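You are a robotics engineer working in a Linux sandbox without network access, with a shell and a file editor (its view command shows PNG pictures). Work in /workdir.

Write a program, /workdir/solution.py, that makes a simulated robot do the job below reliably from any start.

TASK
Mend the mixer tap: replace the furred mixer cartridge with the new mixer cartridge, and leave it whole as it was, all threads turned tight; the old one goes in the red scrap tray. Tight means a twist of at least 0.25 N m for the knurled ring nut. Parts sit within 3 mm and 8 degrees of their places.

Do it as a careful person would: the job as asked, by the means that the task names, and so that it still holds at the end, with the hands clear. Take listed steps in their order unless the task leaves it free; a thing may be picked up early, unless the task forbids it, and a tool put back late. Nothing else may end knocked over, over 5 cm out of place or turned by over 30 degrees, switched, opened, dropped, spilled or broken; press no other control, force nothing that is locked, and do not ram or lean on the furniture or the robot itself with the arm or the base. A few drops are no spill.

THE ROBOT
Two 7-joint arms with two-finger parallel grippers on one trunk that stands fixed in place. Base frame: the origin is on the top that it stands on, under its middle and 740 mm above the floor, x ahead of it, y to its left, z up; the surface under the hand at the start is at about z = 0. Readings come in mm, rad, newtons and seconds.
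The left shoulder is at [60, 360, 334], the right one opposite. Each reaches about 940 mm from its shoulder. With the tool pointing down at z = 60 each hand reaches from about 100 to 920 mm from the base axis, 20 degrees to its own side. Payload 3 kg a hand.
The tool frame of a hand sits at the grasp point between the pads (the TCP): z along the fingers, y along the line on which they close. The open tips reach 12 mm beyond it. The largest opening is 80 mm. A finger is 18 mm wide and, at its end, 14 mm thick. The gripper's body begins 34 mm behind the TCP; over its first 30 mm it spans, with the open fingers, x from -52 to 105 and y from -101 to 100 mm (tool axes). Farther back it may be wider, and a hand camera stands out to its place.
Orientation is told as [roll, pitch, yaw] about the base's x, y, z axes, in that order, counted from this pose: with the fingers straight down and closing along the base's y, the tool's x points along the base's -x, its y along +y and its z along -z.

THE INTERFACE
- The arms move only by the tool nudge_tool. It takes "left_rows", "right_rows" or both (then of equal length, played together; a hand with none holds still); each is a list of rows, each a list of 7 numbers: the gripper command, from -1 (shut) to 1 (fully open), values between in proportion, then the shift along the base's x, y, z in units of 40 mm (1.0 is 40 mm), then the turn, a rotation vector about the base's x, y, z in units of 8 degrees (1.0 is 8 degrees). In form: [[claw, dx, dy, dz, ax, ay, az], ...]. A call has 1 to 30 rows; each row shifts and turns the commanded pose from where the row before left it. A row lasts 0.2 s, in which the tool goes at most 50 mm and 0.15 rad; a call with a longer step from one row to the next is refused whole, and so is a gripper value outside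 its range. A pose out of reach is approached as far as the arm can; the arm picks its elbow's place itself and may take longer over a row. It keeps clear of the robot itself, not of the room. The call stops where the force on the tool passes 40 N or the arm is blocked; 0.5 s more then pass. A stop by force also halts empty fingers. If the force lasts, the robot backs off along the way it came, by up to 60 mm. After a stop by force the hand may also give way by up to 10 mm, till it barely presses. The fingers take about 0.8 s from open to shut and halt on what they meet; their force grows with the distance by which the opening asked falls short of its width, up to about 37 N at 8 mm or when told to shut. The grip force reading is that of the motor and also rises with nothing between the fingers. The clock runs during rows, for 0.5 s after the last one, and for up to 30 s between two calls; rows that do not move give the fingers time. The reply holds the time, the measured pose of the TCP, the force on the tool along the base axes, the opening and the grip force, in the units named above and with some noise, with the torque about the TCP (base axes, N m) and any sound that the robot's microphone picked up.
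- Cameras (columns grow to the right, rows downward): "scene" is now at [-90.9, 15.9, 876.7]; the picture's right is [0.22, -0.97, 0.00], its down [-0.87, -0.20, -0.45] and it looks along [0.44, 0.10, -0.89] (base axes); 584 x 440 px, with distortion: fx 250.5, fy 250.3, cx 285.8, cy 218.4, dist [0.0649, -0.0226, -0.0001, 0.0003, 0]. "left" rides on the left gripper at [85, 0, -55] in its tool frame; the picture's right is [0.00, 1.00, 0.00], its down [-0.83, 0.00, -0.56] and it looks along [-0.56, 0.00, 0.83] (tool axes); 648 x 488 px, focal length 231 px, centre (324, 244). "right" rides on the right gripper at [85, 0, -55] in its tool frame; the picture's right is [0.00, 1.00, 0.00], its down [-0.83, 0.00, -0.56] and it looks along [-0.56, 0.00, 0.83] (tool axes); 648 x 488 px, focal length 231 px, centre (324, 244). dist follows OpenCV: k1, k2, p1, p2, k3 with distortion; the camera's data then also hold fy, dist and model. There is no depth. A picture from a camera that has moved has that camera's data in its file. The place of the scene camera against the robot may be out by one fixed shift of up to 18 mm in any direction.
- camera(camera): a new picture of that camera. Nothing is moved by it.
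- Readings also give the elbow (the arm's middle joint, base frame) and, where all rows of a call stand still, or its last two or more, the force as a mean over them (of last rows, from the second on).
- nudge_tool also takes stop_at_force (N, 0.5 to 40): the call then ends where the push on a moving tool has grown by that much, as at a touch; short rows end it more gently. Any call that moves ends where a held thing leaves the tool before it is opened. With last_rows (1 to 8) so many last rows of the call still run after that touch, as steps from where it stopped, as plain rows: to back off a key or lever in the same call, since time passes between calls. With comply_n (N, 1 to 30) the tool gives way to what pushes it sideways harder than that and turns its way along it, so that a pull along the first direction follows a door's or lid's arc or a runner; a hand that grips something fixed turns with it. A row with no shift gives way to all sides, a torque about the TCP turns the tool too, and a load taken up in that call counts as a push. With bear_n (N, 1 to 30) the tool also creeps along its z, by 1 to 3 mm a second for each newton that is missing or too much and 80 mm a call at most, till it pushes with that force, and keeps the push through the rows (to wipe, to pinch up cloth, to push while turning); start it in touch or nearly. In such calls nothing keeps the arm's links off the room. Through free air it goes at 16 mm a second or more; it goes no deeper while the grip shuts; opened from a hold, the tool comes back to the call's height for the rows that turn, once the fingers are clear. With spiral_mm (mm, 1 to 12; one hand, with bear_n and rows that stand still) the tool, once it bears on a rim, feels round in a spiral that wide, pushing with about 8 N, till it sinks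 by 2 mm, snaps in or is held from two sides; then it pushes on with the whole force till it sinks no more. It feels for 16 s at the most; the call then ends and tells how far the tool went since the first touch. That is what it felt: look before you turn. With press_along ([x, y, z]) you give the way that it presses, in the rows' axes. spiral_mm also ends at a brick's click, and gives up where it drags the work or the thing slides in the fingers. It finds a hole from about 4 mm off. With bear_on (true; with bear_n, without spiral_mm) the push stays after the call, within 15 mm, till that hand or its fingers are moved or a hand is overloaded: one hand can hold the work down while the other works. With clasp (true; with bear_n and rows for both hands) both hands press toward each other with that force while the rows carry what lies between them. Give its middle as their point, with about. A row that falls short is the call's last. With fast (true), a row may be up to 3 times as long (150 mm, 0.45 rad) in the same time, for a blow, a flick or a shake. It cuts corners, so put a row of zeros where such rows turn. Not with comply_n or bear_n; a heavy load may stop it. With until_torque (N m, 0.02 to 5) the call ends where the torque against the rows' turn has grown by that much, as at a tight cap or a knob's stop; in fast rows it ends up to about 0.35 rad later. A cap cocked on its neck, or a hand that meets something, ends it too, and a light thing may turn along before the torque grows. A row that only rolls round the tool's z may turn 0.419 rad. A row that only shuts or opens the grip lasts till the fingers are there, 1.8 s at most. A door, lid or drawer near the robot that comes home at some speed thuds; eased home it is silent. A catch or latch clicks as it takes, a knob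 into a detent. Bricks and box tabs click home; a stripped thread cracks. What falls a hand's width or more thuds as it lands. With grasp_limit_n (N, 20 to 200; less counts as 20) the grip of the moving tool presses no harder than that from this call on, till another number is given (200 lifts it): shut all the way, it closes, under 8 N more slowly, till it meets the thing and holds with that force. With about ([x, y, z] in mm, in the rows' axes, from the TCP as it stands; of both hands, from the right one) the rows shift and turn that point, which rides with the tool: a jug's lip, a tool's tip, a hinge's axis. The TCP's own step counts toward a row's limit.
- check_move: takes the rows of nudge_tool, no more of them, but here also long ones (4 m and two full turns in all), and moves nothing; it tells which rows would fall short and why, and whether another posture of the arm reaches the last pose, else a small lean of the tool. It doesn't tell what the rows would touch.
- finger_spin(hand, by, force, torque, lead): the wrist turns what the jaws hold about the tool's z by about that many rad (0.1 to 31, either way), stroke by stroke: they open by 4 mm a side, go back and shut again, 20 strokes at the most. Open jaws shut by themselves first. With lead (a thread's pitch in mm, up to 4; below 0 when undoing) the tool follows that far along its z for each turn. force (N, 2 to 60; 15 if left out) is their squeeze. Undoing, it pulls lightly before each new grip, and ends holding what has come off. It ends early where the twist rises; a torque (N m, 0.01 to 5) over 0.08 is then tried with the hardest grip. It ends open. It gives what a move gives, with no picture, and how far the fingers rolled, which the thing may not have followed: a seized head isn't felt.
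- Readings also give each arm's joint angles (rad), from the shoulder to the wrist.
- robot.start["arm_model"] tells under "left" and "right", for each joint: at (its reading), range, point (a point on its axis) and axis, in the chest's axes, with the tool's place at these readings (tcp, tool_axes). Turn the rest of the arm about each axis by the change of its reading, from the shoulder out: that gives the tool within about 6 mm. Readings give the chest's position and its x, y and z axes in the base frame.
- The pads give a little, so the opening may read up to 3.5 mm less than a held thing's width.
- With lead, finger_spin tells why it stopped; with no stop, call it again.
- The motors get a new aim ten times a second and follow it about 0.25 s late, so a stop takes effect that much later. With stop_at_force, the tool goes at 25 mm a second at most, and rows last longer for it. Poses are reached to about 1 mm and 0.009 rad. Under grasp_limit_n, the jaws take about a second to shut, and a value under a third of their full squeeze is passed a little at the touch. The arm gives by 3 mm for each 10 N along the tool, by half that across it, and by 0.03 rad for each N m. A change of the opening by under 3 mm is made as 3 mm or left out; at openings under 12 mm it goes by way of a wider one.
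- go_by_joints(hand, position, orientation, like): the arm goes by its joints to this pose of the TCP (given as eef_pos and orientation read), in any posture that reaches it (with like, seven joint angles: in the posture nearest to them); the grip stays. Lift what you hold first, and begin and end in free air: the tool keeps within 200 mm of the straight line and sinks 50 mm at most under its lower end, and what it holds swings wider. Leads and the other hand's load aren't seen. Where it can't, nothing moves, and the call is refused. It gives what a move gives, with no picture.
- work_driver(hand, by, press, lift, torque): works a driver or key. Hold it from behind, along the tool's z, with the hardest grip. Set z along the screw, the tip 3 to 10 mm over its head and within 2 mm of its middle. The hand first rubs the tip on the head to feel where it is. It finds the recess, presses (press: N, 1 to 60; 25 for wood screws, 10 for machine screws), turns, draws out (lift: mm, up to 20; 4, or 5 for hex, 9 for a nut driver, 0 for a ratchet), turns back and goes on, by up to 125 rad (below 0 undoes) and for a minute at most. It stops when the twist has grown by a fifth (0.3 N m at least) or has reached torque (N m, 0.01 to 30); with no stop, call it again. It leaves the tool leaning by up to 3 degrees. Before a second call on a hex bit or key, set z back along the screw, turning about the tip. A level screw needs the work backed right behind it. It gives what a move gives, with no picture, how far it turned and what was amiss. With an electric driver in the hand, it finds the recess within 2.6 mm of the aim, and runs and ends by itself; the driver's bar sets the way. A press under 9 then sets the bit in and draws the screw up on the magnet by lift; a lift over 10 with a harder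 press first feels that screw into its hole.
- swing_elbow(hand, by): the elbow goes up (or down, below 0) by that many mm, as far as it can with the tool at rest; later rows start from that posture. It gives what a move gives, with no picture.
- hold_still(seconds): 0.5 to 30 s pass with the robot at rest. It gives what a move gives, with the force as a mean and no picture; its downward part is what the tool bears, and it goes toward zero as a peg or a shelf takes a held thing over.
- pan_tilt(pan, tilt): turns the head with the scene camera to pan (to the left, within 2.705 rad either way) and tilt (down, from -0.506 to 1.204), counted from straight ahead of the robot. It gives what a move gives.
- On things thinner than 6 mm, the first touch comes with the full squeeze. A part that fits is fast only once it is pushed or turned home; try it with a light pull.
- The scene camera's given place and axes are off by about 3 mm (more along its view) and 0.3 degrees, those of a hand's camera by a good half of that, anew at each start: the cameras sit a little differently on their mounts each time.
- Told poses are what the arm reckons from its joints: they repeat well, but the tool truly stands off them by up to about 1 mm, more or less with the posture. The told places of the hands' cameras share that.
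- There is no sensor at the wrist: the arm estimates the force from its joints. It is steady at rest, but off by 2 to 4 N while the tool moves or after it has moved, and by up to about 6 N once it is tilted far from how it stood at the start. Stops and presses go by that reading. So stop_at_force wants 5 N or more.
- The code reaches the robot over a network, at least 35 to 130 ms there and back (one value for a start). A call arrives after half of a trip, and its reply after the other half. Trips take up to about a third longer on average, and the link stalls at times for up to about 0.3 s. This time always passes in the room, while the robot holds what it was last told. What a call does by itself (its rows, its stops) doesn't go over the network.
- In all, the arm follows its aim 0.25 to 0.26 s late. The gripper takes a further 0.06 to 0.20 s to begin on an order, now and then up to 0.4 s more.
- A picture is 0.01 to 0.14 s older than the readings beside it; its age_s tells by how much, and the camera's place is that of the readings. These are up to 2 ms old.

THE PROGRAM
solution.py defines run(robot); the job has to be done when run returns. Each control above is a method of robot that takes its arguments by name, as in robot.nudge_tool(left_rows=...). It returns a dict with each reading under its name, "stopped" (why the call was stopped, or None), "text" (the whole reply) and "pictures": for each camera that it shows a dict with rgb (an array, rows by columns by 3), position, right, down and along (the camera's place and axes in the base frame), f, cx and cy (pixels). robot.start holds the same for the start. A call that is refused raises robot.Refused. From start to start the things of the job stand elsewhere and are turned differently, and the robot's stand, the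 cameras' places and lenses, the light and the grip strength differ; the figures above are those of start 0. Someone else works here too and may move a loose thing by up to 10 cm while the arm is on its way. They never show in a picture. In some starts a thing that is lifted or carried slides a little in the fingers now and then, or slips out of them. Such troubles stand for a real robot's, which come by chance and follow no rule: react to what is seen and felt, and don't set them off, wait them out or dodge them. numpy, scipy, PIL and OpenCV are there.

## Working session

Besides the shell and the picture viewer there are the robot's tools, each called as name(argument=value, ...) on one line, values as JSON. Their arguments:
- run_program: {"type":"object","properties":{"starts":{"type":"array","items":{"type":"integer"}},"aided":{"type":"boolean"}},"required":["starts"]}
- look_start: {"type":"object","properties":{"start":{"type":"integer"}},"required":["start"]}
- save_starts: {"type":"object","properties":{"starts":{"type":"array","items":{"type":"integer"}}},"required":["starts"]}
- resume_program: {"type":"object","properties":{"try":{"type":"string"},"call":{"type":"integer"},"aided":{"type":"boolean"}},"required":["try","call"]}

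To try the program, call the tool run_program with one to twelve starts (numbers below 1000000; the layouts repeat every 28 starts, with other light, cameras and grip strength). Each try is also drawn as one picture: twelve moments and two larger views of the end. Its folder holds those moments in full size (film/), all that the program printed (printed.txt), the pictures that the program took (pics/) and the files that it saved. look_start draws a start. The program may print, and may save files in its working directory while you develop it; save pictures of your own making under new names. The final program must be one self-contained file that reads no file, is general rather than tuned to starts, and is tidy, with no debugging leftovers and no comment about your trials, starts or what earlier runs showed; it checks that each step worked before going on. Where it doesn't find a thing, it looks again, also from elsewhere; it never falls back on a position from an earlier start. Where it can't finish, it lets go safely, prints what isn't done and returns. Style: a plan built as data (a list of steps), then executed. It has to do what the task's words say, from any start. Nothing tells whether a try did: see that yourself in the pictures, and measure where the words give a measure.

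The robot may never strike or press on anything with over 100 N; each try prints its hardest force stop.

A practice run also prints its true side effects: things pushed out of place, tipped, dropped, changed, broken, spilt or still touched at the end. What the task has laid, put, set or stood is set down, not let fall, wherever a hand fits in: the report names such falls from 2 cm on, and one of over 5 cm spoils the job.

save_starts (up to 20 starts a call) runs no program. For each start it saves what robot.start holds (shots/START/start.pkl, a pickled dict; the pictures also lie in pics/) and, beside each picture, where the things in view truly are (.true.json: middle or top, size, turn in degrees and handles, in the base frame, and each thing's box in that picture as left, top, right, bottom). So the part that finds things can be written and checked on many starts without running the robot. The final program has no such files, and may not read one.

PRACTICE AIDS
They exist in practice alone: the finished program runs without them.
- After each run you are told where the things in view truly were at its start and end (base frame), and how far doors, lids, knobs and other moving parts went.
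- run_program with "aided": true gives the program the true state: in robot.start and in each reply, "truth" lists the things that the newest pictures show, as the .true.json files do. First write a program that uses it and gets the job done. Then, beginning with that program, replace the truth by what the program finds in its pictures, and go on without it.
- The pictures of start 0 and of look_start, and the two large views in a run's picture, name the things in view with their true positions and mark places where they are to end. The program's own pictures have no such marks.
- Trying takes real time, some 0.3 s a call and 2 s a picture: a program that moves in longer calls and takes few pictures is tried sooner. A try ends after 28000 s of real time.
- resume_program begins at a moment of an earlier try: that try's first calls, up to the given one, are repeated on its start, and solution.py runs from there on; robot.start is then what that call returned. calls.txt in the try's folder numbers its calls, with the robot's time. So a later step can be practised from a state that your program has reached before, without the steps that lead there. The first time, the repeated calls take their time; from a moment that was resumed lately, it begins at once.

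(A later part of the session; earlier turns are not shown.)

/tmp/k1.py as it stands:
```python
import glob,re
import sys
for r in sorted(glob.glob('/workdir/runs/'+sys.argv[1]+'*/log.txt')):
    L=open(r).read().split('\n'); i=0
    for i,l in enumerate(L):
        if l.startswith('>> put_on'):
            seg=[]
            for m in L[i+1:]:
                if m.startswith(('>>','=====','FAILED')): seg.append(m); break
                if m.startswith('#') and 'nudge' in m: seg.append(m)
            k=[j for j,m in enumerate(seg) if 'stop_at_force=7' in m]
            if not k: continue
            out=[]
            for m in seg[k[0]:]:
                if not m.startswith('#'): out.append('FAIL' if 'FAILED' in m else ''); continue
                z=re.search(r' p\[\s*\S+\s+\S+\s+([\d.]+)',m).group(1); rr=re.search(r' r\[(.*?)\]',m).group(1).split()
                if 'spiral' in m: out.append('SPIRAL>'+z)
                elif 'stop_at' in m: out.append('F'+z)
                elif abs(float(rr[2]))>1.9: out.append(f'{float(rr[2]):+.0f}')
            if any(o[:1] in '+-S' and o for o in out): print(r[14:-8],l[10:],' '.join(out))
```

run_program(starts=[1002,1003,1004,1005,1006,1007,1008,1009,1010,1011,1012,1013])

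```text
start 1002: the program ran to its end; ended at 806 s after 553 calls; force stops 0; side effects: none; picture: runs/048_start1002/film.png
truly, at the start (base frame, mm): mixer tap middle [532.0, 45.0, 53.0], turned 72.0 degrees; new mixer cartridge middle [408.0, -174.0, 44.0], turned 81.0 degrees; tap lever middle [533.0, 45.0, 150.0], turned 72.0 degrees; chrome shroud middle [506.0, 54.0, 109.0], turned 72.0 degrees; red scrap tray top [440.0, 272.0, 4.0], turned 76.0 degrees; red scrap tray middle [440.0, 272.0, 15.0], turned 76.0 degrees; grey spares tray middle [406.0, -173.0, 6.0], turned 81.0 degrees; purple face cloth middle [302.0, 583.0, 18.0], its own corners [[297.0, 574.0, 3.0], [188.0, 529.0, 3.0], [349.0, 655.0, 3.0], [447.0, 539.0, 4.0]], 34% lying open
truly, at the end (base frame, mm): mixer tap middle [531.0, 45.0, 53.0], turned 72.0 degrees; tap lever middle [531.0, 44.0, 150.0], turned 71.0 degrees; chrome shroud middle [505.0, 54.0, 109.0], turned 73.0 degrees; furred mixer cartridge middle [440.0, 273.0, 44.0], turned 121.0 degrees; red scrap tray top [440.0, 272.0, 4.0], turned 76.0 degrees
Trying to put the shroud on: the shroud is not to be seen.
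The tap is mended.

start 1003: the program ran to its end; ended at 850 s after 536 calls; force stops 0; side effects: none; picture: runs/048_start1003/film.png
truly, at the start (base frame, mm): mixer tap middle [186.0, 149.0, 53.0], turned -99.0 degrees; new mixer cartridge middle [264.0, 410.0, 44.0], turned -105.0 degrees; tap lever middle [186.0, 149.0, 150.0], turned -99.0 degrees; chrome shroud middle [213.0, 145.0, 109.0], turned -99.0 degrees; red scrap tray top [278.0, -65.0, 4.0], turned -76.0 degrees; leaflet middle [477.0, 254.0, 133.0], turned -84.0 degrees; grey spares tray middle [266.0, 409.0, 6.0], turned -105.0 degrees; red scrap tray middle [278.0, -65.0, 15.0], turned -76.0 degrees
truly, at the end (base frame, mm): mixer tap middle [187.0, 148.0, 53.0], turned -99.0 degrees; new mixer cartridge middle [212.0, 144.0, 114.0], turned -99.0 degrees; tap lever middle [186.0, 149.0, 150.0], turned -101.0 degrees; knurled ring nut middle [214.0, 144.0, 108.0], turned -110.0 degrees; chrome shroud middle [214.0, 144.0, 109.0], turned -99.0 degrees; furred mixer cartridge middle [279.0, -64.0, 44.0], turned -121.0 degrees; red scrap tray top [278.0, -65.0, 4.0], turned -76.0 degrees
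The tap is mended.

start 1004: the program ran to its end; ended at 855 s after 530 calls; force stops 0; side effects: none; picture: runs/048_start1004/film.png
truly, at the start (base frame, mm): mixer tap middle [187.0, 129.0, 53.0], turned -99.0 degrees; new mixer cartridge middle [248.0, 401.0, 44.0], turned -116.0 degrees; tap lever middle [186.0, 129.0, 150.0], turned -99.0 degrees; chrome shroud middle [214.0, 125.0, 109.0], turned -99.0 degrees; red scrap tray top [223.0, -44.0, 4.0], turned -93.0 degrees; leaflet middle [474.0, 155.0, 133.0], turned -81.0 degrees; grey spares tray middle [249.0, 401.0, 6.0], turned -116.0 degrees
truly, at the end (base frame, mm): mixer tap middle [187.0, 129.0, 53.0], turned -100.0 degrees; new mixer cartridge middle [212.0, 125.0, 114.0], turned -99.0 degrees; tap lever middle [186.0, 130.0, 150.0], turned -99.0 degrees; chrome shroud middle [214.0, 125.0, 109.0], turned -100.0 degrees; furred mixer cartridge middle [222.0, -42.0, 44.0], turned -138.0 degrees; red scrap tray top [223.0, -44.0, 4.0], turned -93.0 degrees
The tap is mended.

start 1005: the program ran to its end; ended at 905 s after 543 calls; force stops 0; side effects: none; picture: runs/048_start1005/film.png
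truly, at the start (base frame, mm): mixer tap middle [160.0, 175.0, 53.0], turned -57.0 degrees; new mixer cartridge middle [258.0, 414.0, 44.0], turned -92.0 degrees; tap lever middle [159.0, 174.0, 150.0], turned -57.0 degrees; chrome shroud middle [183.0, 190.0, 109.0], turned -57.0 degrees; red scrap tray top [278.0, -49.0, 4.0], turned -74.0 degrees; leaflet middle [461.0, 306.0, 133.0], turned -98.0 degrees; grey spares tray middle [259.0, 414.0, 6.0], turned -92.0 degrees; red scrap tray middle [278.0, -49.0, 15.0], turned -74.0 degrees
truly, at the end (base frame, mm): mixer tap middle [160.0, 175.0, 53.0], turned -57.0 degrees; new mixer cartridge middle [182.0, 189.0, 114.0], turned -57.0 degrees; tap lever middle [159.0, 175.0, 150.0], turned -57.0 degrees; chrome shroud middle [183.0, 190.0, 109.0], turned -58.0 degrees; furred mixer cartridge middle [279.0, -50.0, 44.0], turned -74.0 degrees; red scrap tray top [278.0, -49.0, 4.0], turned -74.0 degrees
The tap is mended.

start 1006: the program ran to its end; ended at 932 s after 582 calls; force stops 0; side effects: none; picture: runs/048_start1006/film.png
truly, at the start (base frame, mm): mixer tap middle [120.0, 181.0, 53.0], turned -94.0 degrees; new mixer cartridge middle [245.0, 405.0, 44.0], turned -91.0 degrees; tap lever middle [119.0, 181.0, 150.0], turned -94.0 degrees; chrome shroud middle [147.0, 180.0, 109.0], turned -94.0 degrees; red scrap tray top [206.0, -28.0, 4.0], turned -63.0 degrees; leaflet middle [460.0, 231.0, 133.0], turned -77.0 degrees; grey spares tray middle [246.0, 405.0, 6.0], turned -91.0 degrees
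truly, at the end (base frame, mm): mixer tap middle [121.0, 181.0, 53.0], turned -94.0 degrees; new mixer cartridge middle [147.0, 180.0, 114.0], turned -92.0 degrees; tap lever middle [120.0, 181.0, 150.0], turned -92.0 degrees; chrome shroud middle [148.0, 180.0, 109.0], turned -93.0 degrees; furred mixer cartridge middle [205.0, -27.0, 44.0], turned -153.0 degrees; red scrap tray top [206.0, -28.0, 4.0], turned -63.0 degrees
The tap is mended.

start 1007: the program ran to its end; ended at 872 s after 503 calls; force stops 0; side effects: none; picture: runs/048_start1007/film.png
truly, at the start (base frame, mm): mixer tap middle [208.0, 108.0, 53.0], turned -108.0 degrees; new mixer cartridge middle [213.0, 312.0, 44.0], turned -98.0 degrees; tap lever middle [208.0, 108.0, 150.0], turned -108.0 degrees; chrome shroud middle [234.0, 99.0, 109.0], turned -108.0 degrees; red scrap tray top [231.0, -135.0, 4.0], turned -115.0 degrees; leaflet middle [445.0, 109.0, 133.0], turned -88.0 degrees
truly, at the end (base frame, mm): mixer tap middle [208.0, 107.0, 53.0], turned -108.0 degrees; tap lever middle [208.0, 107.0, 150.0], turned -109.0 degrees; chrome shroud middle [235.0, 98.0, 109.0], turned -108.0 degrees; furred mixer cartridge middle [231.0, -134.0, 44.0], turned -160.0 degrees; red scrap tray top [231.0, -135.0, 4.0], turned -115.0 degrees
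The tap is mended.

start 1008: the program ran to its end; ended at 953 s after 554 calls; force stops 0; side effects: none; picture: runs/048_start1008/film.png
truly, at the start (base frame, mm): mixer tap middle [133.0, 153.0, 53.0], turned -75.0 degrees; tap lever middle [133.0, 153.0, 150.0], turned -75.0 degrees; chrome shroud middle [160.0, 160.0, 109.0], turned -75.0 degrees; red scrap tray top [223.0, -54.0, 4.0], turned -92.0 degrees; leaflet middle [451.0, 178.0, 133.0], turned -85.0 degrees
truly, at the end (base frame, mm): mixer tap middle [134.0, 153.0, 53.0], turned -76.0 degrees; new mixer cartridge middle [160.0, 159.0, 114.0], turned -75.0 degrees; stop ring middle [161.0, 159.0, 132.0], turned 104.0 degrees; tap lever middle [134.0, 152.0, 150.0], turned -75.0 degrees; chrome shroud middle [161.0, 159.0, 109.0], turned -75.0 degrees; furred mixer cartridge middle [223.0, -53.0, 44.0], turned -137.0 degrees; red scrap tray top [223.0, -54.0, 4.0], turned -92.0 degrees
Trying to take the stop ring off: the ring has left the fingers.
Trying to put the furred cartridge in the scrap tray: the old cartridge has left the fingers.
The tap is mended.

start 1009: the program ran to its end; ended at 918 s after 562 calls; force stops 0; side effects: none; picture: runs/048_start1009/film.png
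truly, at the start (base frame, mm): mixer tap middle [94.0, 178.0, 53.0], turned -118.0 degrees; new mixer cartridge middle [219.0, 407.0, 44.0], turned -80.0 degrees; tap lever middle [94.0, 179.0, 150.0], turned -118.0 degrees; chrome shroud middle [119.0, 166.0, 109.0], turned -118.0 degrees; red scrap tray top [226.0, -54.0, 4.0], turned -87.0 degrees; leaflet middle [458.0, 183.0, 133.0], turned -80.0 degrees; grey spares tray middle [221.0, 407.0, 6.0], turned -80.0 degrees
truly, at the end (base frame, mm): mixer tap middle [95.0, 178.0, 53.0], turned -118.0 degrees; new mixer cartridge middle [117.0, 165.0, 114.0], turned -117.0 degrees; tap lever middle [93.0, 178.0, 150.0], turned -117.0 degrees; chrome shroud middle [119.0, 165.0, 109.0], turned -118.0 degrees; furred mixer cartridge middle [226.0, -51.0, 44.0], turned -132.0 degrees; red scrap tray top [226.0, -54.0, 4.0], turned -87.0 degrees
The tap is mended.

start 1010: the program ran to its end; ended at 1661 s after 828 calls; force stops 0; side effects: none; picture: runs/048_start1010/film.png
truly, at the start (base frame, mm): mixer tap middle [107.0, 174.0, 53.0], turned -79.0 degrees; tap lever middle [107.0, 174.0, 150.0], turned -79.0 degrees; chrome shroud middle [134.0, 179.0, 109.0], turned -79.0 degrees; red scrap tray top [300.0, -32.0, 4.0], turned -107.0 degrees; leaflet middle [462.0, 284.0, 133.0], turned -96.0 degrees; grey spares tray middle [219.0, 409.0, 6.0], turned -92.0 degrees; red scrap tray middle [300.0, -32.0, 15.0], turned -107.0 degrees
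truly, at the end (base frame, mm): mixer tap middle [108.0, 174.0, 53.0], turned -79.0 degrees; tap lever middle [107.0, 174.0, 150.0], turned -80.0 degrees; chrome shroud middle [135.0, 179.0, 109.0], turned -74.0 degrees; furred mixer cartridge middle [298.0, -34.0, 44.0], turned -107.0 degrees; red scrap tray top [300.0, -32.0, 4.0], turned -107.0 degrees
Trying to put the new cartridge in: the new cartridge has left the fingers.
Trying to put the new cartridge in: the new cartridge has left the fingers.
Trying to put the new cartridge in: the new cartridge has left the fingers.
Trying to put the lever on: the lever has left the fingers.
The tap is mended.

start 1011: the program ran to its end; ended at 852 s after 517 calls; force stops 0; side effects: none; picture: runs/048_start1011/film.png
truly, at the start (base frame, mm): mixer tap middle [83.0, 189.0, 53.0], turned -81.0 degrees; new mixer cartridge middle [251.0, 359.0, 44.0], turned -97.0 degrees; tap lever middle [83.0, 189.0, 150.0], turned -81.0 degrees; chrome shroud middle [110.0, 193.0, 109.0], turned -81.0 degrees; red scrap tray top [219.0, -38.0, 4.0], turned -102.0 degrees; leaflet middle [483.0, 152.0, 133.0], turned -77.0 degrees; grey spares tray middle [253.0, 359.0, 6.0], turned -97.0 degrees; red scrap tray middle [219.0, -38.0, 15.0], turned -102.0 degrees
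truly, at the end (base frame, mm): mixer tap middle [84.0, 189.0, 53.0], turned -82.0 degrees; new mixer cartridge middle [110.0, 193.0, 114.0], turned -82.0 degrees; tap lever middle [83.0, 189.0, 150.0], turned -82.0 degrees; chrome shroud middle [111.0, 193.0, 109.0], turned -82.0 degrees; furred mixer cartridge middle [218.0, -39.0, 44.0], turned -103.0 degrees; red scrap tray top [219.0, -38.0, 4.0], turned -102.0 degrees
The tap is mended.

start 1012: the program ran to its end; ended at 1057 s after 555 calls; force stops 0; side effects: none; picture: runs/048_start1012/film.png
truly, at the start (base frame, mm): mixer tap middle [136.0, -93.0, 53.0], turned 42.0 degrees; new mixer cartridge middle [-119.0, -174.0, 44.0], turned 48.0 degrees; tap lever middle [136.0, -93.0, 150.0], turned 42.0 degrees; chrome shroud middle [117.0, -73.0, 109.0], turned 42.0 degrees; red scrap tray top [232.0, 88.0, 4.0], turned 20.0 degrees
truly, at the end (base frame, mm): mixer tap middle [135.0, -92.0, 53.0], turned 42.0 degrees; tap lever middle [136.0, -92.0, 150.0], turned 42.0 degrees; chrome shroud middle [117.0, -71.0, 109.0], turned 42.0 degrees; furred mixer cartridge middle [234.0, 88.0, 44.0], turned 66.0 degrees; red scrap tray top [232.0, 88.0, 4.0], turned 20.0 degrees
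Trying to put the ring nut on: the nut is not to be seen.
The tap is mended.

start 1013: the program ran to its end; ended at 868 s after 507 calls; force stops 0; side effects: none; picture: runs/048_start1013/film.png
truly, at the start (base frame, mm): mixer tap middle [106.0, 169.0, 53.0], turned -80.0 degrees; tap lever middle [105.0, 169.0, 150.0], turned -80.0 degrees; chrome shroud middle [133.0, 174.0, 109.0], turned -80.0 degrees; red scrap tray top [213.0, -27.0, 4.0], turned -91.0 degrees; leaflet middle [460.0, 148.0, 133.0], turned -77.0 degrees; grey spares tray middle [218.0, 414.0, 6.0], turned -91.0 degrees; red scrap tray middle [213.0, -27.0, 15.0], turned -91.0 degrees
truly, at the end (base frame, mm): mixer tap middle [106.0, 169.0, 53.0], turned -80.0 degrees; new mixer cartridge middle [131.0, 174.0, 114.0], turned -79.0 degrees; tap lever middle [105.0, 169.0, 150.0], turned -79.0 degrees; chrome shroud middle [133.0, 174.0, 109.0], turned -80.0 degrees; furred mixer cartridge middle [212.0, -26.0, 44.0], turned -136.0 degrees; red scrap tray top [213.0, -26.0, 4.0], turned -91.0 degrees
The tap is mended.
```

```bash
cd /workdir; python3 /tmp/k1.py 048; grep -c "CLING=True" runs/048*/log.txt | grep -v ":0"; grep -n "FAILED" runs/048*/log.txt | cut -c1-200; grep -v "^      " runs/048_start1008/log.txt | sed -n '/take the stop ring off/,/take the shroud off/p' | cut -c1-170 | head -70
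```

```text
048_start1010 shroud F150.1 F150. +2 +2 F128.7 F128.6 
048_start1011 lever F165.1 F165.1 +2 -2 F150. F150. 
runs/048_start1002/log.txt:687:FAILED Failure('the shroud is not to be seen') ['install:1943', 'fetch:1600', 'pick_up:1474', 'line_up:1432', 'sight:1253']
runs/048_start1008/log.txt:120:FAILED Failure('the ring has left the fingers') ['lay_aside:1926', 'park:1568', 'get_to:1109', 'reach:1095', 'push_on:882', 'step:875', 'call:842']
runs/048_start1008/log.txt:508:FAILED Failure('the old cartridge has left the fingers') ['scrap:1931', 'fetch:1600', 'pick_up:1481', '<genexpr>:1481', 'step:875', 'call:842']
runs/048_start1010/log.txt:425:FAILED Failure('the new cartridge has left the fingers') ['install:1943', 'fetch:1600', 'pick_up:1481', '<genexpr>:1481', 'step:875', 'call:842']
runs/048_start1010/log.txt:652:FAILED Failure('the new cartridge has left the fingers') ['install:1944', 'put_on:1634', 'hover:1416', 'approach:1119', 'get_to:1109', 'reach:1099', 'travel:1074', 'glid
runs/048_start1010/log.txt:855:FAILED Failure('the new cartridge has left the fingers') ['recover:1863', 'stand_up:1841', 'pick_up:1484', 'rise:1437', 'move:891', 'push_on:882', 'step:875', 'call:842'
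runs/048_start1010/log.txt:2525:FAILED Failure('the lever has left the fingers') ['install:1944', 'put_on:1634', 'hover:1416', 'approach:1119', 'get_to:1109', 'reach:1095', 'push_on:882', 'step:875', 
runs/048_start1012/log.txt:539:FAILED Failure('the nut is not to be seen') ['install:1943', 'fetch:1600', 'pick_up:1474', 'line_up:1432', 'sight:1253']
===== take the stop ring off
>> pick_up ring
#53 go_by r  -> t94.7 p[161.9 158.7 214.9] o[ 0.11 -0.11 95.05] F[-1.5  2.1 -0.2] M0.05 w71.6 q[ 1.26  0.1   0.12  2.27 -0.01  0.77 -0.27] 
    get_to True right side 80 lean 0 merit 34 at [160.2 159.6 127.0 h-165.0 t0.0] 0.1s
#55 PIC right 
    sight [160.7 159.4 0.0 h-165.0 t0.0] moved 0.5  1.1s
#56 nudge r g47 d[  0.    0.  -57.9] r[0. 0. 0.] n15 stop_at_force=9.0 -> t100.4 p[160.4 159.5 156.8] o[ 0.11 -0.11 95.05] F[-1.5  0.9  0.7] M0.08 w46.5  
#57 PIC right 
    sight [160.5 159.6 0.0 h-165.0 t0.0] moved 0.3  0.2s
#58 nudge r g47 d[  0.    0.  -16.8] r[0. 0. 0.] n5 stop_at_force=9.0 -> t102.3 p[160.4 159.6 139.1] o[ 0.11 -0.11 95.05] F[-1.2  1.2  0.5] M0.06 w46.5  
#59 nudge r g0 d[0. 0. 0.] r[0. 0. 0.] n1  -> t103.5 p[160.3 159.6 139.2] o[ 0.11 -0.11 95.05] F[-1.2  1.1  0.5] M0.08 w22.6  
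#60 nudge r g0 d[ 0.   0.  40.8] r[0. 0. 0.] n11  -> t106.3 p[160.1 159.4 180.5] o[ 0.11 -0.11 95.05] F[ 0.1  0.  -3.6] M-0.1 w22.6  
#61 nudge r g0 d[ 0.   0.  34.5] r[0. 0. 0.] n2  -> t107.3 p[159.8 159.6 215.2] o[ 0.11 -0.11 95.05] F[-1.7  0.5 -1.9] M0.0 w22.6  
>> park
#62 nudge r g0 d[ 300.18 -369.58    0.  ] r[-0.   -0.   75.02] n24  -> t112.7 p[252.6  45.7 214.6] o[  0.   -0.4 118.2] F[-1.3  2.5 -0.7] M0.01 w0.0  heard: thud STOP sto
FAILED Failure('the ring has left the fingers') ['lay_aside:1926', 'park:1568', 'get_to:1109', 'reach:1095', 'push_on:882', 'step:875', 'call:842']
#63 nudge r g24 d[0. 0. 0.] r[0. 0. 0.] n1  -> t113.9 p[252.7  45.6 214.5] o[  0.    -0.29 118.09] F[-1.4  2.8 -0.3] M0.0 w23.9  
>> recover ring
#64 go_by r  -> t116.8 p[260.3  32.9 144.6] o[  0.17  -0.23 119.98] F[ 1.9  1.5 -1.4] M0.08 w23.9 q[ 1.16  0.04 -0.06  2.6   0.01  0.51 -1.01] 
    get_to True right side -60 lean 0 merit 102 at [252.6 45.7 0.0 h0.0 t0.0] 0.1s
#66 PIC right 
#67 go_by r  -> t122.7 p[237.7  45.9 145.1] o[ 0.   -0.17  0.  ] F[-0.5  1.8 -1.8] M0.06 w23.9 q[ 1.19  0.04 -0.03  2.59 -0.    0.51  1.16] 
    get_to True right side 180 lean 0 merit 89 at [252.6 45.7 0.0 h0.0 t0.0] 0.1s
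#69 PIC right 
#70 go_by r  -> t131.6 p[260.2  59.  145. ] o[  -0.11   -0.11 -120.21] F[-1.8  1.6  0.6] M-0.13 w23.9 q[ 1.06  0.09  0.07  2.52 -0.01  0.53 -3.06] 
    get_to True right side 60 lean 0 merit 82 at [252.6 45.7 0.0 h0.0 t0.0] 0.1s
#72 PIC right 
    match [253.9 63.0 -1.1 h34.2 t0.4] up1.00 score 2.20 18.5s
    examine near [252.6 45.7 0.0 h0.0 t0.0] -> [253.9 63.0 -1.1 h34.2 t0.4] up1.00 score 2.20 24.8s
===== take the stop ring off
===== take the shroud off
```

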